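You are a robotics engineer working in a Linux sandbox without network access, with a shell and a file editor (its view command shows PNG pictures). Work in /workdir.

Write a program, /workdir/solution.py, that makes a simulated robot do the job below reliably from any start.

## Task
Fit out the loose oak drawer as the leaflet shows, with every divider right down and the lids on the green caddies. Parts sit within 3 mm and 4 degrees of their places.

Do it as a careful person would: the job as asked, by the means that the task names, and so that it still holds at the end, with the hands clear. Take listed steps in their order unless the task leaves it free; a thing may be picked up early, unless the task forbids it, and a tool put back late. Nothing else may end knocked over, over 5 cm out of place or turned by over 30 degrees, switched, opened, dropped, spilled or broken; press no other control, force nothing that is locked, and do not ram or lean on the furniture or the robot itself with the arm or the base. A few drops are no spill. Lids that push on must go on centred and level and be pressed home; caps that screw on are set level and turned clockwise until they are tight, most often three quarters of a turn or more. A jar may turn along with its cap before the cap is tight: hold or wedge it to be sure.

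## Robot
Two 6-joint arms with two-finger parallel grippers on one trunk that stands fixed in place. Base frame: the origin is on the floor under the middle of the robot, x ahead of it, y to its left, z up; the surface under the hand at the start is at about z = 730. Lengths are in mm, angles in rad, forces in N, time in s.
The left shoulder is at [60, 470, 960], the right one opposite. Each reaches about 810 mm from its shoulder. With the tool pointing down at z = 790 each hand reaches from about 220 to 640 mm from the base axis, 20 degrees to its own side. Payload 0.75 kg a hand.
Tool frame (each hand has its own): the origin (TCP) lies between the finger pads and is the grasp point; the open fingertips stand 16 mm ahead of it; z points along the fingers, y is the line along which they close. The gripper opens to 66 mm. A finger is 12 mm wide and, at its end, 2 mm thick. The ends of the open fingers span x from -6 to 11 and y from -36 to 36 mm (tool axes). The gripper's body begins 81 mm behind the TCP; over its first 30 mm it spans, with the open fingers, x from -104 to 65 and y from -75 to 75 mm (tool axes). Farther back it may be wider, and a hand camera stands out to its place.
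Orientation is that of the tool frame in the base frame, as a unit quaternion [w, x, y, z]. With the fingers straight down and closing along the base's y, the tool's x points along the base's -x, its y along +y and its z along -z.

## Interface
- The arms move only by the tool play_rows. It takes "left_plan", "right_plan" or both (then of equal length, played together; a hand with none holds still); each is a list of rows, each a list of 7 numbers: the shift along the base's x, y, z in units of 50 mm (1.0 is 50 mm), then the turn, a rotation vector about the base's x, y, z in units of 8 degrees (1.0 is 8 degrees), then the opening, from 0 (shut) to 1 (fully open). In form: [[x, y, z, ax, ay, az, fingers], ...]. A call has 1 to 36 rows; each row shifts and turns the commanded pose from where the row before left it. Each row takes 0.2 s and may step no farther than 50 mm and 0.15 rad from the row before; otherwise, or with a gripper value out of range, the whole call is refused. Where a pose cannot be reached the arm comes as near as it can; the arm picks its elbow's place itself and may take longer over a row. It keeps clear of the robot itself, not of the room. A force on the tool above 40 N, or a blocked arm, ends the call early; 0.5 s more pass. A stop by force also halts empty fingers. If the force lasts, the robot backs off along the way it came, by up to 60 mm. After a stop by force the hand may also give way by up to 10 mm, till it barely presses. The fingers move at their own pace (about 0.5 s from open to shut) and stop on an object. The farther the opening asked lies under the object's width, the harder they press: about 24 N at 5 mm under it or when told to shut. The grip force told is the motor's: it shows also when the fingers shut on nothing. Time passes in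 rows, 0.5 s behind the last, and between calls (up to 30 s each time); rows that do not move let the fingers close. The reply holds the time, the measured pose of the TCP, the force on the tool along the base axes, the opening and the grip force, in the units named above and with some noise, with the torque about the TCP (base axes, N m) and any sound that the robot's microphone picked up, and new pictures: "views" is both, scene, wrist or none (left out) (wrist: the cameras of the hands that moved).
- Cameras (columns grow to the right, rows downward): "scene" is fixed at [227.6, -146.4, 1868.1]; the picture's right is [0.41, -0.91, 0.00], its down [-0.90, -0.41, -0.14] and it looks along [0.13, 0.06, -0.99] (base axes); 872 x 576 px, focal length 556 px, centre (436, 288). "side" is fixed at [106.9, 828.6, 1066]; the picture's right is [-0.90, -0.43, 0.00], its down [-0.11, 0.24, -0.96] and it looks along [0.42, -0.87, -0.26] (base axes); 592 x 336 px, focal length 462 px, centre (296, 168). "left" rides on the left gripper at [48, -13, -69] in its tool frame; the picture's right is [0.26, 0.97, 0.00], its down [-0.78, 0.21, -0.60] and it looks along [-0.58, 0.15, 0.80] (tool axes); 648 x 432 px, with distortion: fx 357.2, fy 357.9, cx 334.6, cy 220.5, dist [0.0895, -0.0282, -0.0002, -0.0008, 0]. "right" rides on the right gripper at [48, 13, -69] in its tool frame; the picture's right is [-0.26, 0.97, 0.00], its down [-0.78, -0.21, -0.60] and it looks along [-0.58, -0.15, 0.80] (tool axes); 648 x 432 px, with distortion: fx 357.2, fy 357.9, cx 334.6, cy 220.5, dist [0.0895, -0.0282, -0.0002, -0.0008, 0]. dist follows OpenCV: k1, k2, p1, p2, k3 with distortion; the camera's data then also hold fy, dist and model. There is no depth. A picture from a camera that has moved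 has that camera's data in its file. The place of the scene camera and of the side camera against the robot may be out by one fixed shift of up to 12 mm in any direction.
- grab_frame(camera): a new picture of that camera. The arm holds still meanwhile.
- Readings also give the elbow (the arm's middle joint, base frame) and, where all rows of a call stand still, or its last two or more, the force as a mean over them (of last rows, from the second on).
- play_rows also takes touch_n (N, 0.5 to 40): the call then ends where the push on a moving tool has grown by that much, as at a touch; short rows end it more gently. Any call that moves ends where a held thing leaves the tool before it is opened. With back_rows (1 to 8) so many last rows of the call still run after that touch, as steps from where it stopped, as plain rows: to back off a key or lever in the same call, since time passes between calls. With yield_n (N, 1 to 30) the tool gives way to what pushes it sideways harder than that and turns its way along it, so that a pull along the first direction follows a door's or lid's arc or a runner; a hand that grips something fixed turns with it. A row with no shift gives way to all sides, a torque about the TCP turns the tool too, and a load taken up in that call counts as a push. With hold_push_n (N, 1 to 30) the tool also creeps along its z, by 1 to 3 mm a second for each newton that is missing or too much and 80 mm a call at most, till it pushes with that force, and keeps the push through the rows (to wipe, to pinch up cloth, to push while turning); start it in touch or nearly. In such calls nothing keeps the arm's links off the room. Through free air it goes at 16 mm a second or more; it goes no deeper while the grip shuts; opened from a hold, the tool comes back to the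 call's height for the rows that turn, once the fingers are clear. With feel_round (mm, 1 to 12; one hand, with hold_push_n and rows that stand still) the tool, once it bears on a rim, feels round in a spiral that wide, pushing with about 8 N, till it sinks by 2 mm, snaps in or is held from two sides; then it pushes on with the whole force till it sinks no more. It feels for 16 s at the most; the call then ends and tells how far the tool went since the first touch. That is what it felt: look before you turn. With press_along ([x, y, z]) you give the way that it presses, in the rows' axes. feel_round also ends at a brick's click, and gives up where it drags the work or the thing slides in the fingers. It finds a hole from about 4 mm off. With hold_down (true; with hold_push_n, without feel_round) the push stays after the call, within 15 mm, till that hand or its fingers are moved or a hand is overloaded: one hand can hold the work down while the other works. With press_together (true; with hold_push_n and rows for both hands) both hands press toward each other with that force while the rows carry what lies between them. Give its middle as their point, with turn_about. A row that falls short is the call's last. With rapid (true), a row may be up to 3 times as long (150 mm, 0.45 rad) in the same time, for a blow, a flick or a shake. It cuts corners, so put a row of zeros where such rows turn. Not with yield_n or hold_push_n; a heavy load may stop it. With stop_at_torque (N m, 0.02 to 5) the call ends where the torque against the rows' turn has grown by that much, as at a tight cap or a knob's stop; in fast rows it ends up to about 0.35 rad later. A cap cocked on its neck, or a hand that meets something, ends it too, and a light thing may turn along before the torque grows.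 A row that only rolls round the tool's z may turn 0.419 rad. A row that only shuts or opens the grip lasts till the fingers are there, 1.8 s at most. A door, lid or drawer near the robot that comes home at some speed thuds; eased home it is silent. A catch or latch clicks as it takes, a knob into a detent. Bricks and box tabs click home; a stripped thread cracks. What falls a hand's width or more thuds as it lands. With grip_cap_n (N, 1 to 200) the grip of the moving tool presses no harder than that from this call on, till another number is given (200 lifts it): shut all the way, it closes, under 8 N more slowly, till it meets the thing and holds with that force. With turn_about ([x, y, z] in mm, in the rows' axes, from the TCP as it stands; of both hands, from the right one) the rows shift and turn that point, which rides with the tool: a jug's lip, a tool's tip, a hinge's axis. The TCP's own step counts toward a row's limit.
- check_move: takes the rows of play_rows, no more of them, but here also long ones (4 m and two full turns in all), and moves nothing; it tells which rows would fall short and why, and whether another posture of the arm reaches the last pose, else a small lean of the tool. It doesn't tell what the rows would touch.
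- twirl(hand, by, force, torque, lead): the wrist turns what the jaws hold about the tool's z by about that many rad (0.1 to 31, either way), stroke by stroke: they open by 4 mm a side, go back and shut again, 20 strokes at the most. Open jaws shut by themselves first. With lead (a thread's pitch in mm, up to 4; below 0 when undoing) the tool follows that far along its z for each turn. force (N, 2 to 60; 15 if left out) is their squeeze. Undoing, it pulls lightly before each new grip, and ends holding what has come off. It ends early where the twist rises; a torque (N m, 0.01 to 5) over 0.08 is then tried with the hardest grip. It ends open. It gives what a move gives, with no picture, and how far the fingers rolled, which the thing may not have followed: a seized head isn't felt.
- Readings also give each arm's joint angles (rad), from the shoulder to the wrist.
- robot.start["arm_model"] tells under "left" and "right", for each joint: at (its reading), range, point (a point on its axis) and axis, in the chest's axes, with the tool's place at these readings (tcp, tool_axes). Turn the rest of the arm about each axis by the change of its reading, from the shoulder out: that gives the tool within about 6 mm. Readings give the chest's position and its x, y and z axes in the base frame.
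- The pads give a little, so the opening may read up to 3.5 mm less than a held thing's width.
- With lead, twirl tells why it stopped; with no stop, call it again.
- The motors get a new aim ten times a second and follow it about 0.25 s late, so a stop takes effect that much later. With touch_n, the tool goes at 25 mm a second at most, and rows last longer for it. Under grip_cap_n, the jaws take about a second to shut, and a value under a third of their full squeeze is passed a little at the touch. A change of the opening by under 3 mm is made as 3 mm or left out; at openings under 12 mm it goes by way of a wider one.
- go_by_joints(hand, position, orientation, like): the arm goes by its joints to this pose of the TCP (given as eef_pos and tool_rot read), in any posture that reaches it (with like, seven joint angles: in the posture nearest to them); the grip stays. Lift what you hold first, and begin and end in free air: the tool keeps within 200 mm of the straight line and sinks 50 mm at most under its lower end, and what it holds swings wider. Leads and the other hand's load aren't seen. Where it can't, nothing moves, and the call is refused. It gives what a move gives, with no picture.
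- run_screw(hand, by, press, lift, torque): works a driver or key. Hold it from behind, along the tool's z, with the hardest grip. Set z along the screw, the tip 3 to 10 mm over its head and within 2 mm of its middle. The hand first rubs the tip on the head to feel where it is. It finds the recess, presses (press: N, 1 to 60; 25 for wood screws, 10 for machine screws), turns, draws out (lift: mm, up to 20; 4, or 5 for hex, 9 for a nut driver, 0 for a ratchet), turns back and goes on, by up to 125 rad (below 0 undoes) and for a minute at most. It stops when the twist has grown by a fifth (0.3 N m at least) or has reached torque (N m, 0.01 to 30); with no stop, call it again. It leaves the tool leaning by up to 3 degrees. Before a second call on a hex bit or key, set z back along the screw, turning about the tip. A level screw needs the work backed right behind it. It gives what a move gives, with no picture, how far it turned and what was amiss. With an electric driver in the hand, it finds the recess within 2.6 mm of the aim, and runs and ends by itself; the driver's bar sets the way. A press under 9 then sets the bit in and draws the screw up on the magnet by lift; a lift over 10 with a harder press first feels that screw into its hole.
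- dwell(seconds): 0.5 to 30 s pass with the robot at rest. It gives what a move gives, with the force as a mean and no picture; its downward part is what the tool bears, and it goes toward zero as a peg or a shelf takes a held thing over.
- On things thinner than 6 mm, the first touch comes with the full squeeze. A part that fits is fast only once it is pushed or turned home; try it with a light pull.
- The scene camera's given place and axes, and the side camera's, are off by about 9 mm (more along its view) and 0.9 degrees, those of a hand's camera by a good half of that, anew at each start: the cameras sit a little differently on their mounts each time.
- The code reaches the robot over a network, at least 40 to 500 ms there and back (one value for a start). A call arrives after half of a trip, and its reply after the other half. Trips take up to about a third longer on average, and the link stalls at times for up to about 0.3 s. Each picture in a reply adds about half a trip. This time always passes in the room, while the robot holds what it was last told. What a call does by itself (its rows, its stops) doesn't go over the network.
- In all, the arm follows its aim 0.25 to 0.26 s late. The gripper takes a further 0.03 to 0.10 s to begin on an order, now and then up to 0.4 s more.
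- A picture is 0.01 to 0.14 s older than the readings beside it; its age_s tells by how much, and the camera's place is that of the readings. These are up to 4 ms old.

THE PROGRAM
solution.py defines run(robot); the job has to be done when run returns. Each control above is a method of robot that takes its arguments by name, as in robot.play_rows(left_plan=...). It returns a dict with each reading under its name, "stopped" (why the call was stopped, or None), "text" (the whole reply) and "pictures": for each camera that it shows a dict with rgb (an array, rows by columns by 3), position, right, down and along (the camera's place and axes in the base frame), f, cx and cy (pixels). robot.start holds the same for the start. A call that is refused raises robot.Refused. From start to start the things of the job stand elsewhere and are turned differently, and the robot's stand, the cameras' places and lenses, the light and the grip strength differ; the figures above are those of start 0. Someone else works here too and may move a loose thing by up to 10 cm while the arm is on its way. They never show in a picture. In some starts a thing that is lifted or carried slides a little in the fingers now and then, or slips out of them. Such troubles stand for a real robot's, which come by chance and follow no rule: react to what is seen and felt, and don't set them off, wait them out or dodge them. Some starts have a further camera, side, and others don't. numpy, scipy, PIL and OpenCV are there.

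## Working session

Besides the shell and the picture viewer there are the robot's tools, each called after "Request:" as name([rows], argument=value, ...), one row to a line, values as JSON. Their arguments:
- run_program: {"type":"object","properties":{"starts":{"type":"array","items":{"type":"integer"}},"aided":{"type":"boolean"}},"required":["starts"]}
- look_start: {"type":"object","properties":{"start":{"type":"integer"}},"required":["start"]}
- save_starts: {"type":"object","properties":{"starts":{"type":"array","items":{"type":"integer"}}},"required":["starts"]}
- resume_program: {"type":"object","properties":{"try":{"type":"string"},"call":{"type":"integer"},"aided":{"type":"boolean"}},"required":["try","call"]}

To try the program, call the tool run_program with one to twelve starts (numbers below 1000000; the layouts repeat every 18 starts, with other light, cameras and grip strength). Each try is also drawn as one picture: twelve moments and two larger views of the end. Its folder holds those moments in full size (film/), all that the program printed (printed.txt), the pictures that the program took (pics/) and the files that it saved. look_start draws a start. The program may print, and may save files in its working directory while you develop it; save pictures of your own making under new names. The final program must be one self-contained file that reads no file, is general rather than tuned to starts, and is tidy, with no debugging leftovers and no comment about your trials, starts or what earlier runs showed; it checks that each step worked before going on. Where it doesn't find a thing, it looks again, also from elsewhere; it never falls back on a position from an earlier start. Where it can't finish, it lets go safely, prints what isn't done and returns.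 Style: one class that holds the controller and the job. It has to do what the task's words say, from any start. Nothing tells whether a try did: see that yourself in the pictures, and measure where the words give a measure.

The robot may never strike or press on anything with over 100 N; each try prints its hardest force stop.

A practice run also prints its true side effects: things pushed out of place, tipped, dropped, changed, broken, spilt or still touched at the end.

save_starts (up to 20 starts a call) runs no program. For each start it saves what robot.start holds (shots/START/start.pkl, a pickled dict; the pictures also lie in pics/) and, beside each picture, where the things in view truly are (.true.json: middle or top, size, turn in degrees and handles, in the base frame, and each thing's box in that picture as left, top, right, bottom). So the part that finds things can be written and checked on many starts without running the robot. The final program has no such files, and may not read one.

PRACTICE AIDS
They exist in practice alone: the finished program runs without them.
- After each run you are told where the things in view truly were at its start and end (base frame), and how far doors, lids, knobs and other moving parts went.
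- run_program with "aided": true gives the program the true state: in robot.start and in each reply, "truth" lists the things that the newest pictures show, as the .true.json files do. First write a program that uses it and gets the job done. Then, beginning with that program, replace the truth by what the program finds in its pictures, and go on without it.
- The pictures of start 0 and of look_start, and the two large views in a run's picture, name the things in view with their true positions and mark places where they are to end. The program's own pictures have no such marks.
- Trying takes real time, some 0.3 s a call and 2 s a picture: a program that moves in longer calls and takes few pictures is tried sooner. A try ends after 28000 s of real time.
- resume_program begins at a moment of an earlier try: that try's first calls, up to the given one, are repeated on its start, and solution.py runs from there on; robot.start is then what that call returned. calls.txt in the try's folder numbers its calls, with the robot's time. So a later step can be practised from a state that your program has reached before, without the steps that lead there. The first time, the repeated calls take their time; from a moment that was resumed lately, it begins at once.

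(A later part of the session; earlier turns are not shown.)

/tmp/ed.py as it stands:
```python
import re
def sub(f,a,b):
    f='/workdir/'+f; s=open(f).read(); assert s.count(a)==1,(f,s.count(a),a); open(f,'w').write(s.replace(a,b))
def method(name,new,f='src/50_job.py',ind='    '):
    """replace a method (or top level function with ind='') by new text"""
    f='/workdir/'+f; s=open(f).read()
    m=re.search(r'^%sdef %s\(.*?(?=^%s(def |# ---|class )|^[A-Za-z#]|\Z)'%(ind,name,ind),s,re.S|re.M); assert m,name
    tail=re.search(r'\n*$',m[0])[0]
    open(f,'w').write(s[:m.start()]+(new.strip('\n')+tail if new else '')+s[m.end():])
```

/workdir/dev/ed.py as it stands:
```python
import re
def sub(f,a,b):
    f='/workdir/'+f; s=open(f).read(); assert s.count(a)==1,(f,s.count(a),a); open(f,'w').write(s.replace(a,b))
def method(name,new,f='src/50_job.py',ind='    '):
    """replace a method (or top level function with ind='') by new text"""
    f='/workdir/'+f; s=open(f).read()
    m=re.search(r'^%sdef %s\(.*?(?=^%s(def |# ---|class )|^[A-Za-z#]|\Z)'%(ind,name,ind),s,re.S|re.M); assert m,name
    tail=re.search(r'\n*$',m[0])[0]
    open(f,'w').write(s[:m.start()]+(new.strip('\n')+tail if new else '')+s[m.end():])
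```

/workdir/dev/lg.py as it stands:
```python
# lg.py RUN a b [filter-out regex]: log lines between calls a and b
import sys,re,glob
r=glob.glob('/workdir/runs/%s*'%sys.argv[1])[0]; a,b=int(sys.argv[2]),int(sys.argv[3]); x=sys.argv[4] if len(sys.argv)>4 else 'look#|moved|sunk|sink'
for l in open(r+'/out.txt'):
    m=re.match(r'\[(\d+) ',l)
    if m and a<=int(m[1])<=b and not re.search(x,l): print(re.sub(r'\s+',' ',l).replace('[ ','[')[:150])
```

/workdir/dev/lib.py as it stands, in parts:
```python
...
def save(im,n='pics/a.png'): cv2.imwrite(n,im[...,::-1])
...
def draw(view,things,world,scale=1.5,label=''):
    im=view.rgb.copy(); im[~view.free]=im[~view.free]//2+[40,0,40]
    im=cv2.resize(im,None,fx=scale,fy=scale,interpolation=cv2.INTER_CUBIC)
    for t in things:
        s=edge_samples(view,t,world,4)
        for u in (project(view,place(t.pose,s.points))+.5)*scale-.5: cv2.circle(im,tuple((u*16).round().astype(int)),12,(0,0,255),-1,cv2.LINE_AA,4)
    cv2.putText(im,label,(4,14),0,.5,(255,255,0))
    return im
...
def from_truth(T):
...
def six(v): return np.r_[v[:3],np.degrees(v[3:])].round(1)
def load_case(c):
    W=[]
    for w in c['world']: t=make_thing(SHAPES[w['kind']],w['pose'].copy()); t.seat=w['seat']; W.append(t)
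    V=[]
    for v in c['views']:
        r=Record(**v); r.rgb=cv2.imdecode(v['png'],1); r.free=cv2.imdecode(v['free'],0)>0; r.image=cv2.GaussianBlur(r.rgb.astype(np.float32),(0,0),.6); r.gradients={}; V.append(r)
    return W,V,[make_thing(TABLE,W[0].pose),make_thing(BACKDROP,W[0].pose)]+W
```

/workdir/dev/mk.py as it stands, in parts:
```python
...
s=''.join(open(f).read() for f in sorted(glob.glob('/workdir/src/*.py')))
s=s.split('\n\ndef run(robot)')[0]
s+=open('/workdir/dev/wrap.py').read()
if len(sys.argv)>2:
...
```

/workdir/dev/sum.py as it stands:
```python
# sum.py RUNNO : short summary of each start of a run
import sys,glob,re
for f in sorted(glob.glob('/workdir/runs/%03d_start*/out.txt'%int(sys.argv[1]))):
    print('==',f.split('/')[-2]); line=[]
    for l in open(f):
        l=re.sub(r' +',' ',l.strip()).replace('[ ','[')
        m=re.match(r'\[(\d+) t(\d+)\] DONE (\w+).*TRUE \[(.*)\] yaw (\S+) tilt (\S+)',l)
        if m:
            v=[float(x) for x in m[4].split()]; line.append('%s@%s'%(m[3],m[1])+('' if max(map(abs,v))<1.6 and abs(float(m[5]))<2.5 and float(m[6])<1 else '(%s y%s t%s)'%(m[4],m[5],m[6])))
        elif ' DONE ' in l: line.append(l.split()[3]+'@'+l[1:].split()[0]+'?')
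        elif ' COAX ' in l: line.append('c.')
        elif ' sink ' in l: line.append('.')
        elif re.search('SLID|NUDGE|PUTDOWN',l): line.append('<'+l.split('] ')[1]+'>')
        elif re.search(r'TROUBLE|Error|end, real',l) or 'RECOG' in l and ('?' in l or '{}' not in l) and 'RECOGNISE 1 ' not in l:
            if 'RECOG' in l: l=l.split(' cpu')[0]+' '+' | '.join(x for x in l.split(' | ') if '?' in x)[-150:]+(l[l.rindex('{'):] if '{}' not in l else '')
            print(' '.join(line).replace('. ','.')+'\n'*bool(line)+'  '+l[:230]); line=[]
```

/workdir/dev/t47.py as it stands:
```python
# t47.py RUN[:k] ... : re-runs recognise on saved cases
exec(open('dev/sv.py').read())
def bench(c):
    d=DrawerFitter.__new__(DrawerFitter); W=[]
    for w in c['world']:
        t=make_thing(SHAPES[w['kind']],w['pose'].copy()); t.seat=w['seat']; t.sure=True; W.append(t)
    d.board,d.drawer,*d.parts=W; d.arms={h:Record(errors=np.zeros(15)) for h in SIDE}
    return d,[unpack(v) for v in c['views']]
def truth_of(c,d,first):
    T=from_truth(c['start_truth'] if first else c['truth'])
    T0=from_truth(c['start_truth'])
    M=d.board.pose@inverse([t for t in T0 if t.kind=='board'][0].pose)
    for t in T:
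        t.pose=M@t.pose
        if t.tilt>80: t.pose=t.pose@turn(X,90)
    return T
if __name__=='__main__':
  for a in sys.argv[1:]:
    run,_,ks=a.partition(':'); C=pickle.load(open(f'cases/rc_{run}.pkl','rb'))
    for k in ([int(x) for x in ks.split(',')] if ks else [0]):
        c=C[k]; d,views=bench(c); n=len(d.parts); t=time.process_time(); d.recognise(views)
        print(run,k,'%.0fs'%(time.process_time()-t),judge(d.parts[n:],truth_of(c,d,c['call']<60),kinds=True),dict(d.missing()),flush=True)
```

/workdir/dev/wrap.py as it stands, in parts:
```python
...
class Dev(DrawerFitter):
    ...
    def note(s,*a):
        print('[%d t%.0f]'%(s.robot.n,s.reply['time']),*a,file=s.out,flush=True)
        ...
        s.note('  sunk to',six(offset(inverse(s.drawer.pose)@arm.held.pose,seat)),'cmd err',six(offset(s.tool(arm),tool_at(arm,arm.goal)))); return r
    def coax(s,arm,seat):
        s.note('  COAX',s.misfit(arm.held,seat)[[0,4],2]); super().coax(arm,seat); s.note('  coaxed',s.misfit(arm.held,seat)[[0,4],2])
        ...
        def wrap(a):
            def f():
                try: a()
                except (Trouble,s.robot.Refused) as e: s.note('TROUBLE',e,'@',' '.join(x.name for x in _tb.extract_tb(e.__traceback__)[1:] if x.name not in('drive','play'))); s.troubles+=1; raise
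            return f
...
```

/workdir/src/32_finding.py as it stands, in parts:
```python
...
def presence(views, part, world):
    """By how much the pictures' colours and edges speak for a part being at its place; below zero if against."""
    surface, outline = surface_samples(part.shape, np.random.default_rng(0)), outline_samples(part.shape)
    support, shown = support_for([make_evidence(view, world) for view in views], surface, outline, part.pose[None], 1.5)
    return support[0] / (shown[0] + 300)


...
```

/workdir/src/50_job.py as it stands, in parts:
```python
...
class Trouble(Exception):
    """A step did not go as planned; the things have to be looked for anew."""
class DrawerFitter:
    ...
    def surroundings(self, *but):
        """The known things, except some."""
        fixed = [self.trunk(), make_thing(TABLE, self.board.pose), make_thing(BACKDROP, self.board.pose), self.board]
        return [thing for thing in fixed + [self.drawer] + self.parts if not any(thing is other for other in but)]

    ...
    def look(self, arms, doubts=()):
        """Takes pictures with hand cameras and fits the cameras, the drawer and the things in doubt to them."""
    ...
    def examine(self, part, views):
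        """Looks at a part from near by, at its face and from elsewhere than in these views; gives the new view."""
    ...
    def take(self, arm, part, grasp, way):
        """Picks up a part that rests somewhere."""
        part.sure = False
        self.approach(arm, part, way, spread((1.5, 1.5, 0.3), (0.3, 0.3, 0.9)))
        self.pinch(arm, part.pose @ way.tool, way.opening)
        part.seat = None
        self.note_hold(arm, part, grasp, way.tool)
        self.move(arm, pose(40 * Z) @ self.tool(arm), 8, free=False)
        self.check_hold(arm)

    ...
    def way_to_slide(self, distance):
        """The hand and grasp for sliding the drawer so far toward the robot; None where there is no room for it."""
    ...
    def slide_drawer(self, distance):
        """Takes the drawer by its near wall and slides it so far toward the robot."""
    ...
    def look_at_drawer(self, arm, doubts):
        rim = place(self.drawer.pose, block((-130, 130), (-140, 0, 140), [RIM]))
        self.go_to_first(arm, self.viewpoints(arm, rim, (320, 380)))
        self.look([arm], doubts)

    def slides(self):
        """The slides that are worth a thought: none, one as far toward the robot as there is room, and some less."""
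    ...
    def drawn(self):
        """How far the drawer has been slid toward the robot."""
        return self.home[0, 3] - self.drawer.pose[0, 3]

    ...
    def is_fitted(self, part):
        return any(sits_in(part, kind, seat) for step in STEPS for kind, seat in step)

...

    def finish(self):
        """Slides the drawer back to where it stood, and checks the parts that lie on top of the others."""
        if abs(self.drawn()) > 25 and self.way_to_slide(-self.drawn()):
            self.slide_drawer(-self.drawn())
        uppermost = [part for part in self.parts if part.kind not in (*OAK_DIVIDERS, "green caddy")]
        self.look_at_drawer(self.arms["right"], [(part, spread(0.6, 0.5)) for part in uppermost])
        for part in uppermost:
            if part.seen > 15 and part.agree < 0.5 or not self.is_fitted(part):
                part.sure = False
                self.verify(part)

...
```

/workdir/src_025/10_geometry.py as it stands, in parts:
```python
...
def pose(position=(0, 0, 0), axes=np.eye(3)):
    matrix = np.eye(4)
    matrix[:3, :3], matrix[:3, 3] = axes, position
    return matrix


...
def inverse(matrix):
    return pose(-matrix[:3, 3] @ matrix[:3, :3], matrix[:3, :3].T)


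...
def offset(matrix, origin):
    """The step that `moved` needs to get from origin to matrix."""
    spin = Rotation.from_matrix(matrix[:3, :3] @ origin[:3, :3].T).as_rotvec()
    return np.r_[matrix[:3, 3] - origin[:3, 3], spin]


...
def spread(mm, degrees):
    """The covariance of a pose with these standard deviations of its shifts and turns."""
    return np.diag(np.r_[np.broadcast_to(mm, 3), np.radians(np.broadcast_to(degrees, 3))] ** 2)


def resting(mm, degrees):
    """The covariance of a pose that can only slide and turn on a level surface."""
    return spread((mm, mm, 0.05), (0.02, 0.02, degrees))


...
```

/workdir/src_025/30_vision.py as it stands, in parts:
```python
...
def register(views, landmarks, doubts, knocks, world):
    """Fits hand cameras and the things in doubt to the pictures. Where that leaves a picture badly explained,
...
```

```bash
cd /workdir && cat > /tmp/e1.py <<'E'
exec(open('/workdir/dev/ed.py').read())
method('verify','''
    def confirm(self, part, views):
        """Tells whether these views, to which a part has just been fitted, show it in its seat."""
        part.sure = (part.seen > 15 and part.agree > 0.5 and self.is_fitted(part)
                     and presence(views, part, self.surroundings(part)) > 0.3)
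        return part.sure

    def verify(self, part):
        """Makes sure that a part sits in its seat, if need be by looking from other sides."""
        views = []
        for attempt in range(3):
            if attempt:
                views += self.examine(part, views)
            if self.confirm(part, self.look(list(self.arms.values()), [(part, spread(0.8, 0.6))])):
                return
        raise Trouble(f"the {part.kind} does not sit in its place")
''')
f='src/50_job.py'
sub(f,'''        self.look([arm], doubts)

''','''        return self.look([arm], doubts)

''')
method('finish','''
    def finish(self):
        """Slides the drawer back to where it stood, and checks the parts that lie on top of the others."""
        if abs(self.drawn()) > 25 and self.way_to_slide(-self.drawn()):
            self.slide_drawer(-self.drawn())
        uppermost = [part for part in self.parts if part.kind in ("short divider", "walnut caddy", "lid")]
        views = self.look_at_drawer(self.arms["right"], [(part, spread(0.6, 0.5)) for part in uppermost])
        for part in [part for part in uppermost if not self.confirm(part, views)]:
            self.verify(part)
''')
E
python3 /tmp/e1.py; python3 dev/lg.py 026_start30 386 404 | cut -c1-200; cat > dev/t51.py <<'E'
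exec(open('dev/lib.py').read())
C=pickle.load(open('cases/026_start30.pkl','rb')); c=[c for c in C if c['call']==388][0]
W,V,world=load_case(c); i,d=c['doubts'][0]; p=W[i]; v=V[0]; p0=p.pose; v0=v.pose; d0=W[1].pose
print('view sd',six(np.sqrt(np.diag(v.doubt))))
register(V,W[:2],[(W[1],resting(1.2,.35)),(p,d)],[8*resting(1.2,.35),8*d],world)
print('%.2f/%d'%(v.agree,v.seen),'%.2f/%d'%(p.agree,p.seen),six(offset(v.pose,v0)),six(offset(p.pose,p0)),six(offset(W[1].pose,d0)))
T=from_truth(c['truth']); T0=from_truth(pickle.load(open('runs/026_start30/calls.pkl','rb'))[0]['truth']); M=W[0].pose@inverse([t for t in T0 if t.kind=='board'][0].pose)
tp=min([t for t in T if t.kind==p.kind],key=lambda t:np.linalg.norm((M@t.pose)[:3,3]-p0[:3,3])); print('true - prior',(M@tp.pose)[:3,3]-p0[:3,3],p0[:3,3])
save(draw(v,[W[0],W[1],p],world,1.3))
E
timeout 100 python3 dev/t51.py
```

```text
[386 t975] DONE walnut caddy est [-1.6 -0.9 -0.2 0.1 -0.1 0.1] TRUE [-1.5 -2. 0. ] yaw 0.0 tilt 0.0 
[386 t975] PLAN walnut caddy [-32.5 -106.5] cost 0.6 slide 0 (('right', 157),) [623.2 -514.4 767. ] lean 12 cpu 0.6 
[395 t991] TROUBLE the right arm was stopped: stopped in row 3 (right hand): the force on the tool passed its limit at 40 N (the readings are from aft
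[399 t1004] RECOGNISE 1 cpu 3 walnu? 632,-485,768 t0 1.00/29 {} 
[401 t1013] RECOGNISE 2 cpu 4 walnu 632,-484,767 t0 1.00/101 {} 
[401 t1013] PLAN walnut caddy [-32.5 -106.5] cost 0.6 slide 0 (('right', 165),) [632.1 -484. 767.2] lean 12 cpu 0.5 
view sd [0.9 1.  0.9 0.2 0.2 0.2]
0.65/154 0.62/143 [ 0.5 -0.3  0.2 -0.  -0.1 -0. ] [ 0.2 -0.3  0.   0.1  0.1  0.5] [0. 0. 0. 0. 0. 0.]
true - prior [-0.89  0.59  0.97] [ 623.19 -514.38  767.03]
```

View /workdir/pics/a.png

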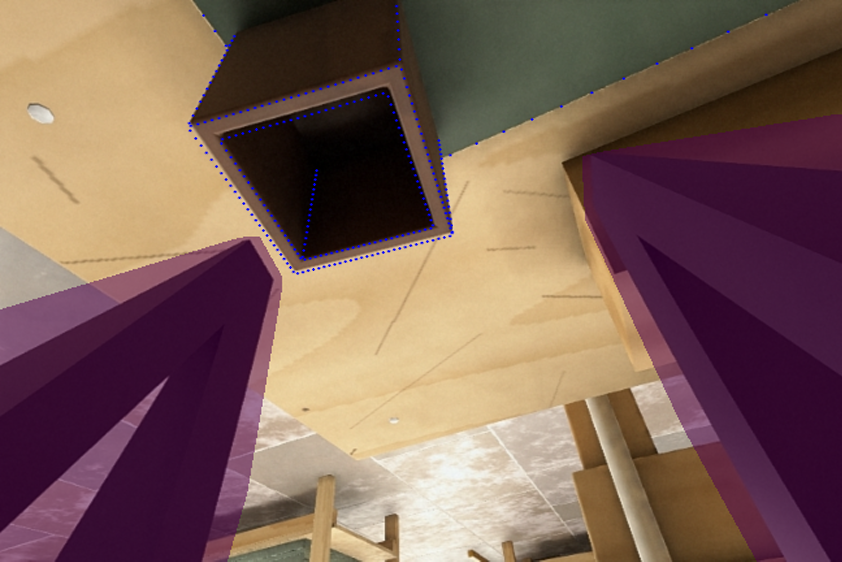

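```bash
cd /workdir && cat > dev/t52.py <<'E'
exec(open('dev/lib.py').read())
R=[]
for run in sys.argv[1:]:
  for c in pickle.load(open(f'cases/{run}.pkl','rb')):
    if c['held'] or len(c['doubts'])!=1 or c['doubts'][0][0]<2 or c['world'][c['doubts'][0][0]]['seat'] is not None: continue
    row=[]
    for d in (spread((1.5,1.5,.3),(.3,.3,.9)),spread((1.5,1.5,1.),(.3,.3,.9)),spread((1.5,1.5,1.),(.6,.6,1.2))):
        W,V,world=load_case(c); p=W[c['doubts'][0][0]]; v=V[0]; rel0=inverse(v.pose)@p.pose; v0=v.pose; p0=p.pose
        register(V,W[:2],[(W[1],resting(1.2,.35)),(p,d)],[8*resting(1.2,.35),8*d],world)
        row.append((p.agree,six(offset(v0@inverse(v.pose)@p.pose,p0))))
    R.append([r[0] for r in row])
    if np.ptp([r[0] for r in row])>.04 or row[0][0]<.7 or np.abs(row[0][1]-row[2][1]).max()>1: print(run[-2:],c['call'],p.kind[:6],*['%.2f %s'%r for r in row],flush=True)
print(len(R),np.mean(R,0),np.min(R,0))
E
timeout 550 python3 dev/t52.py 026_start29 026_start30 023_start18 023_start20 > /tmp/o1.txt 2>&1 & timeout 550 python3 dev/t52.py 026_start32 023_start19 023_start21 021_start7 > /tmp/o2.txt 2>&1; wait; cat /tmp/o1.txt /tmp/o2.txt
```

```text
29 36 one-sl 0.87 [ 0.1  0.7 -0.4 -0.2 -0.   0.1] 0.88 [ 0.   0.7 -0.8 -0.2 -0.   0.1] 1.00 [-0.3  0.1 -1.  -2.2 -0.3  0.1]
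29 87 lane d 0.75 [-0.8  0.4 -0.7 -0.1  0.1  0.1] 0.75 [-0.9  0.4 -0.8 -0.1  0.1  0.1] 1.00 [-1.   0.1 -0.8 -1.   0.   0.1]
29 211 lane d 0.72 [ 0.   0.  -0.4  0.  -0.   0.1] 0.73 [ 0.   0.  -0.5  0.  -0.   0.1] 0.95 [ 0.  -0.5 -0.5 -2.  -0.   0.2]
29 427 short  0.80 [-1.   1.  -1.4  0.1  0.2  0.6] 0.58 [-0.1  0.4 -1.3  0.1  0.1 -0.2] 0.82 [-1.   0.9 -1.6  0.1  0.1  0.9]
30 80 lane d 0.96 [-0.9 -1.5 -0.4 -0.2 -0.1  0. ] 0.96 [-0.9 -1.6 -0.9 -0.2 -0.   0. ] 0.91 [-1.  -2.6 -1.2 -4.1  0.1  0. ]
30 127 lane d 0.69 [-0.5 -0.9 -0.4 -0.1 -0.1  0. ] 0.70 [-0.5 -0.9 -0.8 -0.1 -0.   0. ] 0.89 [ 1.5 -1.8 -1.4 -3.4 -0.5  0.1]
30 167 long d 0.81 [ 0.7 -0.7  0.4 -0.2 -0.2  0.1] 0.92 [ 0.3 -0.5 -0.1 -0.  -0.1  0.3] 0.92 [ 0.2 -0.5 -0.1  0.1 -0.2  0.3]
30 356 walnut 0.65 [-1.9  0.  -1.8 -0.1  0.3 -0.3] 0.65 [-1.9  0.  -1.8 -0.1  0.3 -0.4] 0.67 [-2.  -0.  -1.8 -0.2  0.4 -0.4]
30 388 walnut 0.62 [-0.6  0.1 -0.3  0.2  0.1  0.5] 0.78 [-0.5  0.1 -0.8  0.2  0.3  0.6] 0.65 [-0.5  0.1 -1.6  0.4  0.7  0.5]
30 403 walnut 0.62 [-0.2 -0.5  0.2  0.1  0.2 -0.1] 0.67 [-0.2 -0.5  0.2  0.1  0.3 -0.1] 0.62 [-0.1 -0.6 -1.2  0.4  0.9 -0.2]
18 125 lane d 0.93 [ 0.5 -0.2  0.2  0.1 -0.1 -0. ] 0.94 [ 0.5 -0.2 -0.   0.1 -0.1 -0. ] 0.88 [ 0.4 -1.4 -0.4 -3.8 -0.  -0. ]
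18 166 long d 0.52 [ 0.7  0.2  0.5 -0.2 -0.2  0. ] 0.58 [ 0.6  0.2  0.1 -0.2 -0.2  0. ] 0.92 [ 0.4  0.5 -0.   0.2 -0.2  0.1]
18 172 long d 0.90 [ 0.2  0.6  0.5 -0.2 -0.2 -0.1] 0.91 [ 0.3  0.6  0.4 -0.2 -0.2 -0.1] 0.95 [ 0.5  0.5  0.3 -0.8 -0.5 -0. ]
18 235 short  0.74 [ 0.7  1.4  1.   0.1 -0.1 -1.2] 0.73 [ 0.7  1.6  0.7  0.1 -0.  -1. ] 0.83 [ 0.8  1.6  0.7  0.  -0.2 -1.2]
18 270 short  0.86 [-0.1 -0.8 -0.3  0.   0.   0.1] 0.90 [ 0.  -0.8 -0.6  0.  -0.   0.1] 0.90 [ 0.  -0.9 -0.6 -0.1 -0.   0.1]
18 394 walnut 0.79 [ 0.7 -0.6 -0.5 -0.  -0.1  0.2] 0.78 [ 0.6 -0.5 -0.8 -0.  -0.1  0.2] 0.82 [ 0.6 -0.5 -0.8 -0.2 -0.1  0.2]
20 129 long d 0.68 [-0.1 -0.2 -1.2 -0.1  0.1  0.2] 0.69 [-0.1 -0.2 -1.5 -0.1  0.1  0.2] 0.70 [-0.  -0.2 -1.5 -0.3  0.2  0.2]
20 170 short  0.70 [-1.4  0.2 -0.8  0.1  0.1  0.2] 0.72 [-1.5  0.2 -0.8  0.1  0.1  0.2] 0.75 [-1.4  0.2 -0.8  0.2  0.2  0.2]
52 [0.85 0.86 0.89] [0.52 0.58 0.62]
32 148 lane d 0.94 [ 0.2 -0.5  1.2 -1.1 -0.2  0.1] 0.80 [ 0.4 -0.3  1.1 -0.5 -0.2  0. ] 0.96 [ 0.4 -0.6  0.9 -1.7 -0.2  0.1]
19 101 lane d 0.99 [-0.2  0.2 -0.2 -0.   0.1  0.2] 0.99 [-0.2  0.2 -0.2 -0.   0.1  0.2] 0.93 [-0.2 -0.8 -0.4 -3.6  0.2  0.2]
19 166 long d 0.68 [-0.4 -0.2  1.  -0.  -0.  -0.2] 0.69 [-0.3 -0.2  0.9 -0.  -0.1 -0.2] 0.70 [-0.3 -0.2  0.8 -0.3 -0.1 -0.2]
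19 553 walnut 0.83 [-0.4 -1.2 -0.3 -0.1 -0.  -0. ] 0.79 [-0.3 -1.2  0.  -0.1 -0.  -0. ] 0.78 [-0.3 -1.2  0.  -0.1 -0.  -0. ]
t7 86 walnut 0.58 [ 0.3 -0.5 -0.8  0.   0.1 -0.1] 0.75 [ 0.4 -0.4 -1.5  0.   0.2 -0.1] 0.75 [ 0.2 -0.3 -1.7  0.1  0.5 -0. ]
45 [0.88 0.88 0.88] [0.58 0.69 0.7 ]
```

```bash
cd /workdir && cat > /tmp/e1.py <<'E'
exec(open('/workdir/dev/ed.py').read())
sub('src/50_job.py','spread((1.5, 1.5, 0.3), (0.3, 0.3, 0.9))','spread((1.5, 1.5, 1.0), (0.3, 0.3, 0.9))')
sub('dev/wrap.py','''    def coax(s,arm,seat):''','''    def confirm(s,part,views):
        r=super().confirm(part,views)
        if not r: s.note('  UNCONFIRMED',part.kind,'%.2f/%d'%(part.agree,part.seen),s.is_fitted(part),'P%.1f'%presence(views,part,s.surroundings(part)))
        return r
    def coax(s,arm,seat):''')
E
python3 /tmp/e1.py && python3 dev/mk.py x0
timeout 300 python3 dev/dry.py 0 2>&1 | tail -5; python3 -m pyflakes solution.py 2>&1 | head
```

```text
0 on lr 5.7*14 | la lr 3.3 | lo lr 3.1 21s
python3.13: No module named pyflakes
```

Request:
run_program(starts=[44,49,34,53], aided=true)

```text
start 44: the program ran to its end; ended at 1618 s after 599 calls; force stops 0; side effects: none; picture: runs/028_start44/film.png
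truly, at the start (base frame, mm): lane divider middle [517.0, 375.0, 759.0], turned 0.0 degrees; one-slot divider middle [517.0, 265.0, 759.0], turned 0.0 degrees; lane divider middle [517.0, 320.0, 759.0], turned 0.0 degrees; long walnut divider middle [454.0, 468.0, 755.0], turned -15.0 degrees; short walnut divider middle [623.0, -179.0, 755.0], turned 174.0 degrees; short walnut divider middle [630.0, -275.0, 759.0], turned 0.0 degrees; painted caddy middle [383.0, -269.0, 768.0], turned -41.0 degrees; walnut caddy middle [690.0, -340.0, 768.0], turned -128.0 degrees; walnut caddy middle [485.0, -231.0, 768.0], turned -116.0 degrees; painted caddy middle [562.0, -468.0, 765.0], turned 8.0 degrees; caddy lid middle [363.0, -384.0, 754.0], turned 25.0 degrees; caddy lid middle [588.0, -349.0, 754.0], turned 46.0 degrees; loose oak drawer middle [520.0, 25.0, 789.0], turned 180.0 degrees; drawer kit board middle [525.0, 10.0, 741.0], turned -90.0 degrees
truly, at the end (base frame, mm): lane divider middle [459.0, -13.0, 765.0], turned -95.0 degrees; one-slot divider middle [525.0, -19.0, 765.0], turned -95.0 degrees; lane divider middle [589.0, -24.0, 765.0], turned -95.0 degrees; long walnut divider middle [518.0, -92.0, 765.0], turned -5.0 degrees; short walnut divider middle [619.0, 4.0, 765.0], turned 175.0 degrees; short walnut divider middle [434.0, 19.0, 765.0], turned -5.0 degrees; painted caddy middle [611.0, -131.0, 778.0], turned -95.0 degrees; walnut caddy middle [484.0, -123.0, 778.0], turned 174.0 degrees; walnut caddy middle [547.0, -127.0, 778.0], turned -95.0 degrees; painted caddy middle [417.0, -118.0, 778.0], turned 85.0 degrees; caddy lid middle [611.0, -131.0, 815.0], turned -95.0 degrees; caddy lid middle [416.0, -118.0, 815.0], turned -95.0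 degrees
truly, parts that move: way bar (green end pushed in: it drives in; red: o slides from -5 (shut) to 5 (open) mm: 5 at the start, 5 to 5 on the way, 5 at the end; electric cross screwdriver shaft turns from 0 (shut) to 360 (open) degrees: 0 at the start, 0 to 0 on the way, 0 at the end
Trouble: the drawer is not where it was.
Trouble: the one-slot divider has turned too far in the left hand.
The drawer is fitted out.

start 49: the program ran to its end; ended at 1529 s after 568 calls; force stops 0; side effects: none; picture: runs/028_start49/film.png
truly, at the start (base frame, mm): lane divider middle [467.0, 275.0, 759.0], turned 0.0 degrees; one-slot divider middle [467.0, 165.0, 759.0], turned 0.0 degrees; lane divider middle [467.0, 220.0, 759.0], turned 0.0 degrees; long walnut divider middle [543.0, 389.0, 734.0], turned 1.0 degrees; short walnut divider middle [680.0, -303.0, 741.0], turned 90.0 degrees; short walnut divider middle [519.0, -374.0, 755.0], turned -83.0 degrees; painted caddy middle [326.0, -491.0, 768.0], turned -94.0 degrees; walnut caddy middle [298.0, -337.0, 768.0], turned 168.0 degrees; walnut caddy middle [389.0, -295.0, 768.0], turned 8.0 degrees; painted caddy middle [455.0, -407.0, 768.0], turned -93.0 degrees; caddy lid middle [430.0, -498.0, 754.0], turned -90.0 degrees; caddy lid middle [553.0, -464.0, 754.0], turned 91.0 degrees; loose oak drawer middle [470.0, -74.0, 789.0], turned -180.0 degrees; drawer kit board middle [475.0, -90.0, 741.0], turned -90.0 degrees
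truly, at the end (base frame, mm): lane divider middle [411.0, -95.0, 765.0], turned -91.0 degrees; one-slot divider middle [476.0, -95.0, 765.0], turned -91.0 degrees; lane divider middle [541.0, -96.0, 765.0], turned -91.0 degrees; long walnut divider middle [476.0, -169.0, 765.0], turned -1.0 degrees; short walnut divider middle [384.0, -65.0, 765.0], turned 0.0 degrees; short walnut divider middle [569.0, -66.0, 765.0], turned 180.0 degrees; painted caddy middle [573.0, -201.0, 778.0], turned 0.0 degrees; walnut caddy middle [506.0, -202.0, 778.0], turned -91.0 degrees; walnut caddy middle [442.0, -203.0, 778.0], turned -90.0 degrees; painted caddy middle [378.0, -202.0, 778.0], turned 179.0 degrees; caddy lid middle [377.0, -202.0, 815.0], turned -1.0 degrees; caddy lid middle [574.0, -201.0, 815.0], turned -90.0 degrees
truly, parts that move: way bar (green end pushed in: it drives in; red: o slides from -5 (shut) to 5 (open) mm: 5 at the start, 5 to 5 on the way, 5 at the end; electric cross screwdriver shaft turns from 0 (shut) to 360 (open) degrees: 0 at the start, 0 to 0 on the way, -0 at the end
Trouble: no short divider can be reached.
The drawer is fitted out.

start 34: the program ran to its end; ended at 1506 s after 554 calls; force stops 0; side effects: none; picture: runs/028_start34/film.png
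truly, at the start (base frame, mm): lane divider middle [517.0, 275.0, 759.0], turned 0.0 degrees; one-slot divider middle [517.0, 165.0, 759.0], turned 0.0 degrees; lane divider middle [517.0, 220.0, 759.0], turned 0.0 degrees; long walnut divider middle [476.0, 351.0, 755.0], turned 171.0 degrees; short walnut divider middle [557.0, -290.0, 755.0], turned 124.0 degrees; short walnut divider middle [630.0, -375.0, 759.0], turned 0.0 degrees; painted caddy middle [346.0, -289.0, 768.0], turned 98.0 degrees; walnut caddy middle [673.0, -435.0, 768.0], turned 164.0 degrees; walnut caddy middle [373.0, -420.0, 768.0], turned -122.0 degrees; painted caddy middle [570.0, -521.0, 768.0], turned -89.0 degrees; caddy lid middle [410.0, -563.0, 752.0], turned -119.0 degrees; caddy lid middle [594.0, -434.0, 754.0], turned 105.0 degrees; loose oak drawer middle [520.0, -74.0, 789.0], turned -180.0 degrees; drawer kit board middle [525.0, -90.0, 741.0], turned -90.0 degrees
truly, at the end (base frame, mm): lane divider middle [460.0, -91.0, 765.0], turned -90.0 degrees; one-slot divider middle [526.0, -92.0, 765.0], turned -90.0 degrees; lane divider middle [591.0, -92.0, 765.0], turned -90.0 degrees; long walnut divider middle [525.0, -166.0, 765.0], turned 180.0 degrees; short walnut divider middle [618.0, -62.0, 765.0], turned 180.0 degrees; short walnut divider middle [433.0, -61.0, 765.0], turned 0.0 degrees; painted caddy middle [429.0, -199.0, 778.0], turned 180.0 degrees; walnut caddy middle [493.0, -200.0, 778.0], turned 180.0 degrees; walnut caddy middle [557.0, -200.0, 778.0], turned 180.0 degrees; painted caddy middle [621.0, -200.0, 778.0], turned 180.0 degrees; caddy lid middle [410.0, -564.0, 751.0], turned -117.0 degrees; caddy lid middle [622.0, -200.0, 815.0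], turned 180.0 degrees; way bar (green end pushed in: it drives in; red: o middle [774.0, -317.0, 838.0], slid to 5.0 (shut -5.0, open 5.0); electric cross screwdriver middle [779.0, -317.0, 889.0], turned -90.0 degrees; electric cross screwdriver shaft middle [780.0, -317.0, 785.0], turned to 0.0 degrees (shut 0.0, open 360.0); cross screwdriver middle [780.0, -401.0, 831.0], turned -90.0 degrees
truly, parts that move: way bar (green end pushed in: it drives in; red: o slides from -5 (shut) to 5 (open) mm: 5 at the start, 5 to 5 on the way, 5 at the end; electric cross screwdriver shaft turns from 0 (shut) to 360 (open) degrees: 0 at the start, 0 to 0 on the way, 0 at the end
Trouble: the left arm was stopped: stopped in row 7 (left hand): the held thing left the tool; the commanded pose is now the measured one.
Trouble: no lid can be reached.
Trouble: no lid can be reached.
Trouble: no lid can be reached.
Trouble: no lid can be reached.
Trouble: no lid can be reached.
'too many troubles')
                           ^^^^^^^^^^^^^^^^^^^^^^^^^^^^^^^^^^^^^^^
RuntimeError: too many troubles

start 53: the program ran to its end; ended at 1146 s after 466 calls; force stops 0; side effects: none; picture: runs/028_start53/film.png
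truly, at the start (base frame, mm): lane divider middle [418.0, 375.0, 759.0], turned 0.0 degrees; one-slot divider middle [418.0, 265.0, 759.0], turned 0.0 degrees; lane divider middle [418.0, 320.0, 759.0], turned 0.0 degrees; long walnut divider middle [388.0, 469.0, 755.0], turned 159.0 degrees; short walnut divider middle [575.0, -189.0, 755.0], turned 175.0 degrees; short walnut divider middle [610.0, -320.0, 755.0], turned 114.0 degrees; painted caddy middle [322.0, -210.0, 768.0], turned -11.0 degrees; walnut caddy middle [404.0, -327.0, 768.0], turned -88.0 degrees; walnut caddy middle [479.0, -259.0, 768.0], turned 100.0 degrees; painted caddy middle [474.0, -347.0, 768.0], turned -92.0 degrees; caddy lid middle [318.0, -404.0, 754.0], turned -103.0 degrees; caddy lid middle [548.0, -362.0, 754.0], turned -85.0 degrees; loose oak drawer middle [420.0, 25.0, 789.0], turned 180.0 degrees; drawer kit board middle [425.0, 10.0, 741.0], turned -90.0 degrees; electric cross screwdriver middle [679.0, -217.0, 889.0], turned -90.0 degrees; way bar (green end pushed in: it drives in; red: o middle [674.0, -217.0, 838.0], slid to 5.0 (shut -5.0, open 5.0)
truly, at the end (base frame, mm): lane divider middle [355.0, 0.0, 765.0], turned -90.0 degrees; one-slot divider middle [420.0, 0.0, 765.0], turned -90.0 degrees; lane divider middle [486.0, 0.0, 765.0], turned -90.0 degrees; long walnut divider middle [421.0, -73.0, 765.0], turned -180.0 degrees; short walnut divider middle [328.0, 30.0, 765.0], turned 0.0 degrees; short walnut divider middle [513.0, 30.0, 765.0], turned -180.0 degrees; painted caddy middle [519.0, -105.0, 778.0], turned 90.0 degrees; walnut caddy middle [387.0, -106.0, 778.0], turned -90.0 degrees; walnut caddy middle [453.0, -108.0, 778.0], turned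 90.0 degrees; painted caddy middle [322.0, -106.0, 778.0], turned 0.0 degrees; caddy lid middle [518.0, -105.0, 815.0], turned 0.0 degrees; caddy lid middle [322.0, -107.0, 815.0], turned -180.0 degrees
truly, parts that move: way bar (green end pushed in: it drives in; red: o slides from -5 (shut) to 5 (open) mm: 5 at the start, 5 to 5 on the way, 5 at the end; electric cross screwdriver shaft turns from 0 (shut) to 360 (open) degrees: 0 at the start, 0 to 0 on the way, 0 at the end
The drawer is fitted out.
```

```bash
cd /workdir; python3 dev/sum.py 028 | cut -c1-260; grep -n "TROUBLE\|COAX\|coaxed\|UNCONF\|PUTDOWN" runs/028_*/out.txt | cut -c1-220
```

```text
== 028_start34
  [25 t94] RECOGNISE 11 lid? 753,-394,750 t39 0.50/6 | short? 633,-392,759 t0 0.93/97 m1.0 {}
  [29 t135] RECOGNISE 13 [29 t135] RECOGNISE 13 cpu 23 lid? 751,-376,752 t37 0.26/53 | short? 633,-392,759 t0 0.93/167 m2.4 {}
  [33 t169] RECOGNISE 15 [33 t169] RECOGNISE 15 cpu 27 lid? 755,-378,748 t37 0.14/40
  [35 t199] RECOGNISE 16 [35 t199] RECOGNISE 16 cpu 18 lid? 753,-390,749 t39 0.11/30 {}
.c.....one@90 ....lane@139 ....lane@188
  [197 t577] TROUBLE the left arm was stopped: stopped in row 7 (left hand): the held thing left the tool; the commanded pose is now the measured one @ fill_all fill fill take move
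  [207 t610] RECOGNISE 3 [207 t610] RECOGNISE 3 cpu 7 lid? 758,-344,737 t1 0.15/18
  [209 t622] RECOGNISE 4 [209 t622] RECOGNISE 4 cpu 6 lid? 758,-340,737 t1 0.39/51 {}
  [211 t632] RECOGNISE 5 [211 t632] RECOGNISE 5 cpu 7 lid? 758,-343,737 t1 0.27/68 {}
  [213 t644] RECOGNISE 6 [213 t644] RECOGNISE 6 cpu 8 lid? 754,-370,750 t42 0.58/104 {}
....long@258 <SLID 120 drawn 126 yaw -2.7> ....short@308 <SLID -126 drawn -6 yaw -1.2> ....short@356 ....green@387 ....green@417 ....walnut@444(-1.5 -2.0. y0.0 t0.0) ....walnut@477(-0.5 -2.0. y0.0 t0.0) ..lid@511(-0.4 -1.8 0.5 y0.4 t0.0)
  [511 t1268] TROUBLE no lid can be reached @ fill_all fill fill
  [517 t1300] RECOGNISE 2 [517 t1300] RECOGNISE 2 cpu 4 lid? 759,-374,739 t1 0.36/21 {}
  [519 t1310] RECOGNISE 3 [519 t1310] RECOGNISE 3 cpu 5 lid? 757,-385,738 t1 0.21/47 {}
  [521 t1320] RECOGNISE 4 [521 t1320] RECOGNISE 4 cpu 6 lid? 755,-377,748 t31 0.03/30 {}
  [523 t1330] RECOGNISE 5 [523 t1330] RECOGNISE 5 cpu 7 lid? 753,-397,749 t33 0.14/34 {}
  [523 t1330] TROUBLE no lid can be reached @ fill_all fill fill
  [527 t1357] RECOGNISE 2 [527 t1357] RECOGNISE 2 cpu 4 lid? 760,-355,738 t0 0.00/0 {}
  [529 t1367] RECOGNISE 3 [529 t1367] RECOGNISE 3 cpu 5 lid? 725,-364,757 t65 0.11/50 {}
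  [531 t1376] RECOGNISE 4 [531 t1376] RECOGNISE 4 cpu 6 lid? 752,-369,748 t29 0.28/57 {}
  [533 t1385] RECOGNISE 5 [533 t1385] RECOGNISE 5 cpu 7 lid? 753,-389,750 t42 0.41/83 {}
  [533 t1385] TROUBLE no lid can be reached @ fill_all fill fill
  [538 t1419] RECOGNISE 2 [538 t1419] RECOGNISE 2 cpu 4 lid? 758,-357,739 t3 0.34/21 {}
  [540 t1428] RECOGNISE 3 [540 t1428] RECOGNISE 3 cpu 5 lid? 757,-365,738 t3 0.17/37 {}
  [542 t1438] RECOGNISE 4 [542 t1438] RECOGNISE 4 cpu 6 lid? 755,-365,748 t32 0.04/38 {}
  [544 t1447] RECOGNISE 5 [544 t1447] RECOGNISE 5 cpu 7 lid? 753,-398,749 t38 0.00/47 {}
  [544 t1447] TROUBLE no lid can be reached @ fill_all fill fill
  [548 t1475] RECOGNISE 2 [548 t1475] RECOGNISE 2 cpu 4 lid? 753,-367,750 t39 0.07/12 {}
  [550 t1484] RECOGNISE 3 [550 t1484] RECOGNISE 3 cpu 6 lid? 758,-367,739 t2 0.14/37 {}
  [552 t1496] RECOGNISE 4 [552 t1496] RECOGNISE 4 cpu 6 lid? 757,-355,739 t3 0.23/60 {}
  [554 t1506] RECOGNISE 5 [554 t1506] RECOGNISE 5 cpu 7 lid? 756,-346,748 t28 0.03/61 {}
  [554 t1506] TROUBLE no lid can be reached @ fill_all fill fill
  if s.troubles>=s.MAXT: raise RuntimeError('too many troubles')
  RuntimeError: too many troubles
  [554 t1506] end, real 1879 s, cpu 455 s, MB 766
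== 028_start44
  [30 t112] TROUBLE the drawer is not where it was @ survey take_bearings look look
  [56 t211] RECOGNISE 13  13 cpu 68 lid? 598,-346,747 t1 0.32/248 | walnu? 699,-332,768 t2 0.46/255 | green? 570,-462,769 t3 0.37/240 | short? 637,-267,759 t1 0.65/180 m1.5 {}
  [64 t263] RECOGNISE 17 [64 t263] RECOGNISE 17 cpu 39 lid? 595,-342,747 t0 0.55/365 | walnu? 698,-333,768 t1 0.60/446 | green? 569,-461,764 t13 0.62/407 {'short divider': 1}{'short divider': 1}
  [90 t368] RECOGNISE 29 [90 t368] RECOGNISE 29 cpu 67 lid? 595,-342,747 t0 0.65/544
.c.
  [117 t492] TROUBLE the one-slot divider has turned too far in the left hand @ fill_all fill fill put_in put_in lower check_reach
<PUTDOWN one-slot divider>
  [131 t536] RECOGNISE 2 [131 t536] RECOGNISE 2 cpu 5 one-s? 477,555,748 t2 0.92/70 m2.8 {}
....one@163 <SLID 120 drawn 122 yaw -3.1> ....lane@215 ....lane@247 ....long@295 ....short@327(1.1 2.1 0. y0.0 t0.0) <SLID -33 drawn 86 yaw -2.6> ....short@379 .....green@416 ....green@448 ....walnut@478 .....walnut@516 ..lid@552(-0.2 1.8 0.5 y0.4 t0.0) .lid@5
  [599 t1618] end, real 1939 s, cpu 412 s, MB 1133
== 028_start49
  [31 t117] RECOGNISE 14 green? 471,-418,775 t158 0.34/211 | short? 695,-309,743 t39 0.52/65 m9.4 | one-s? 481,154,757 t15 0.52/425 m6.6 | lane ? 479,210,757 t17 0.44/504 m6.0
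  [41 t184] RECOGNISE 19 [41 t184] RECOGNISE 19 cpu 62 walnu? 404,-303,767 t1 0.52/445 | short? 694,-308,747 t26 0.41/146 m13.0 | one-s? 478,154,758 t13 0.48/659 m6.4 {}
  [47 t232] RECOGNISE 22 [47 t232] RECOGNISE 22 cpu 49 walnu? 404,-303,767 t0 0.58/531 | short? 696,-309,743 t39 0.50/117 m19.7
  [51 t271] RECOGNISE 24 [51 t271] RECOGNISE 24 cpu 40 walnu? 404,-303,767 t0 0.63/629 | short? 695,-309,744 t35 0.55/217 m25.8 {}
....one@97 .c..c.....lane@160 ....lane@193 ....long@246 ...short@277 <SLID 81 drawn 76 yaw -1.4>
  [292 t869] TROUBLE no short divider can be reached @ fill_all fill fill
  [298 t894] RECOGNISE 3 short? 695,-309,746 t36 0.71/54 m7.8 {}
  [300 t908] RECOGNISE 4 [300 t908] RECOGNISE 4 cpu 8 short? 696,-309,744 t45 0.64/88 m12.6 {}
....short@355 ....green@385 ....green@417(0.1 -2.5 0. y0.0 t0.0) ....walnut@449 ....walnut@481(0.1 -2.2 0. y0.0 t0.0) ..lid@514(1.5 2.6 0.5 y0.1 t0.0) .lid@539 <SLID -77 drawn -7 yaw -0.3>
  [568 t1528] end, real 2077 s, cpu 465 s, MB 991
== 028_start53
  [33 t117] RECOGNISE 15 short? 576,-194,754 t1 0.90/103 m1.5 {}
....one@65 .c...lane@100 .c......lane@151 ....long@200 ....short@247 ....short@284 ....green@316 ....green@350(-1.5 -2.0. y0.0 t0.0) ....walnut@378(-0.5 -2.0. y0.0 t0.0) ....walnut@408 .lid@433 .lid@457
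  [466 t1146] end, real 1493 s, cpu 283 s, MB 763
runs/028_start34/out.txt:44:[70 t300]   COAX [44.8 37.1]
runs/028_start34/out.txt:49:[72 t307]   coaxed [44.2 38.5]
runs/028_start34/out.txt:176:[197 t577] TROUBLE the left arm was stopped: stopped in row 7 (left hand): the held thing left the tool; the commanded pose is now the measured one @ fill_all fill fill take move
runs/028_start34/out.txt:522:[511 t1268] TROUBLE no lid can be reached @ fill_all fill fill
runs/028_start34/out.txt:533:[523 t1330] TROUBLE no lid can be reached @ fill_all fill fill
runs/028_start34/out.txt:544:[533 t1385] TROUBLE no lid can be reached @ fill_all fill fill
runs/028_start34/out.txt:555:[544 t1447] TROUBLE no lid can be reached @ fill_all fill fill
runs/028_start34/out.txt:566:[554 t1506] TROUBLE no lid can be reached @ fill_all fill fill
runs/028_start44/out.txt:14:[30 t112] TROUBLE the drawer is not where it was @ survey take_bearings look look
runs/028_start44/out.txt:68:[115 t486]   COAX [44.8 13.9]
runs/028_start44/out.txt:73:[117 t492]   coaxed [46.5 11.2]
runs/028_start44/out.txt:74:[117 t492] TROUBLE the one-slot divider has turned too far in the left hand @ fill_all fill fill put_in put_in lower check_reach
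runs/028_start44/out.txt:75:[117 t492] PUTDOWN one-slot divider
runs/028_start44/out.txt:167:[211 t740]   UNCONFIRMED lane divider 0.95/62 True P0.0
runs/028_start49/out.txt:97:[131 t483]   COAX [33.  45.1]
runs/028_start49/out.txt:102:[133 t490]   coaxed [31.3 45.5]
runs/028_start49/out.txt:113:[139 t502]   COAX [46.3 36.4]
runs/028_start49/out.txt:118:[141 t508]   coaxed [48.8 36. ]
runs/028_start49/out.txt:236:[243 t747]   UNCONFIRMED long divider 0.47/156 True P3.5
runs/028_start49/out.txt:276:[274 t826]   UNCONFIRMED short divider 0.47/76 True P2.0
runs/028_start49/out.txt:288:[292 t869] TROUBLE no short divider can be reached @ fill_all fill fill
runs/028_start49/out.txt:341:[350 t1043]   UNCONFIRMED short divider 0.75/100 False P1.4
runs/028_start49/out.txt:578:[559 t1498]   UNCONFIRMED lid 0.58/12 True P1.0
runs/028_start49/out.txt:579:[559 t1498]   UNCONFIRMED short divider 0.79/33 False P2.0
runs/028_start49/out.txt:583:[560 t1503]   UNCONFIRMED lid 0.65/12 True P0.9
runs/028_start49/out.txt:591:[564 t1513]   UNCONFIRMED short divider 0.83/12 True P2.0
runs/028_start53/out.txt:79:[85 t287]   COAX [45.6  1. ]
runs/028_start53/out.txt:84:[87 t294]   coaxed [29.2  2.4]
runs/028_start53/out.txt:100:[96 t311]   UNCONFIRMED lane divider 0.93/121 True P0.0
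runs/028_start53/out.txt:125:[123 t375]   COAX [46.1 20.8]
runs/028_start53/out.txt:130:[125 t382]   coaxed [46.2 16.1]
runs/028_start53/out.txt:521:[460 t1127]   UNCONFIRMED lid 0.86/7 True P0.0
runs/028_start53/out.txt:522:[460 t1127]   UNCONFIRMED walnut caddy 0.00/0 True P0.2
runs/028_start53/out.txt:526:[461 t1131]   UNCONFIRMED lid 0.71/7 True P-0.3
```

```bash
cd /workdir && grep "RECOG\|PLAN lid" runs/028_start34/out.txt | cut -c1-420 | head -30
```

```text
[3 t10] RECOGNISE 1 cpu 19  {}
[25 t94] RECOGNISE 11 cpu 70 lid 596,-450,747 t0 0.91/151 | lid? 753,-394,750 t39 0.50/6 | walnu 676,-452,768 t0 0.93/160 | walnu 375,-434,767 t0 0.86/202 | green 571,-538,768 t1 0.91/202 | green 349,-302,768 t2 0.88/72 | long  489,336,755 t1 0.73/193 m12.7 | lane  528,205,759 t1 0.86/389 m8.6 | one-s 528,150,759 t1 0.93/350 m5.9 | lane  529,260,759 t0 0.88/326 m5.7 | short 561,-306,755 t1 0.92/170 m5.1 | short? 633,
[29 t135] RECOGNISE 13 cpu 23 lid? 751,-376,752 t37 0.26/53 | short? 633,-392,759 t0 0.93/167 m2.4 {}
[33 t169] RECOGNISE 15 cpu 27 lid? 755,-378,748 t37 0.14/40 | short 633,-392,759 t1 0.91/244 m4.1 {}
[35 t199] RECOGNISE 16 cpu 18 lid? 753,-390,749 t39 0.11/30 {}
[203 t592] RECOGNISE 1 cpu 5 lid? 722,-358,764 t67 0.24/12 | long ? 492,335,755 t1 1.00/42 m1.8 {}
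[207 t610] RECOGNISE 3 cpu 7 lid? 758,-344,737 t1 0.15/18 | long  491,335,756 t1 0.92/137 m11.0 {}
[209 t622] RECOGNISE 4 cpu 6 lid? 758,-340,737 t1 0.39/51 {}
[211 t632] RECOGNISE 5 cpu 7 lid? 758,-343,737 t1 0.27/68 {}
[213 t644] RECOGNISE 6 cpu 8 lid? 754,-370,750 t42 0.58/104 {}
[477 t1210] PLAN lid [  96.4 -106.7] cost 0.7 slide 0 (('right', 150),) [ 596.5 -450.5  746.7] lean 24 cpu 0.7
[511 t1268] PLAN lid [ -96.  -107.3] cost inf cpu 6.0
[515 t1290] RECOGNISE 1 cpu 3 lid? 759,-372,738 t0 0.00/0 {}
[517 t1300] RECOGNISE 2 cpu 4 lid? 759,-374,739 t1 0.36/21 {}
[519 t1310] RECOGNISE 3 cpu 5 lid? 757,-385,738 t1 0.21/47 {}
[521 t1320] RECOGNISE 4 cpu 6 lid? 755,-377,748 t31 0.03/30 {}
[523 t1330] RECOGNISE 5 cpu 7 lid? 753,-397,749 t33 0.14/34 {}
[523 t1330] PLAN lid [ -96.  -107.3] cost inf cpu 5.8
[525 t1347] RECOGNISE 1 cpu 3 lid? 332,167,760 t99 0.74/9 {}
[527 t1357] RECOGNISE 2 cpu 4 lid? 760,-355,738 t0 0.00/0 {}
[529 t1367] RECOGNISE 3 cpu 5 lid? 725,-364,757 t65 0.11/50 {}
[531 t1376] RECOGNISE 4 cpu 6 lid? 752,-369,748 t29 0.28/57 {}
[533 t1385] RECOGNISE 5 cpu 7 lid? 753,-389,750 t42 0.41/83 {}
[533 t1385] PLAN lid [ -96.  -107.3] cost inf cpu 6.6
[536 t1410] RECOGNISE 1 cpu 4 lid? 759,-372,738 t0 0.00/0 {}
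[538 t1419] RECOGNISE 2 cpu 4 lid? 758,-357,739 t3 0.34/21 {}
[540 t1428] RECOGNISE 3 cpu 5 lid? 757,-365,738 t3 0.17/37 {}
[542 t1438] RECOGNISE 4 cpu 6 lid? 755,-365,748 t32 0.04/38 {}
[544 t1447] RECOGNISE 5 cpu 7 lid? 753,-398,749 t38 0.00/47 {}
[544 t1447] PLAN lid [ -96.  -107.3] cost inf cpu 6.1
```

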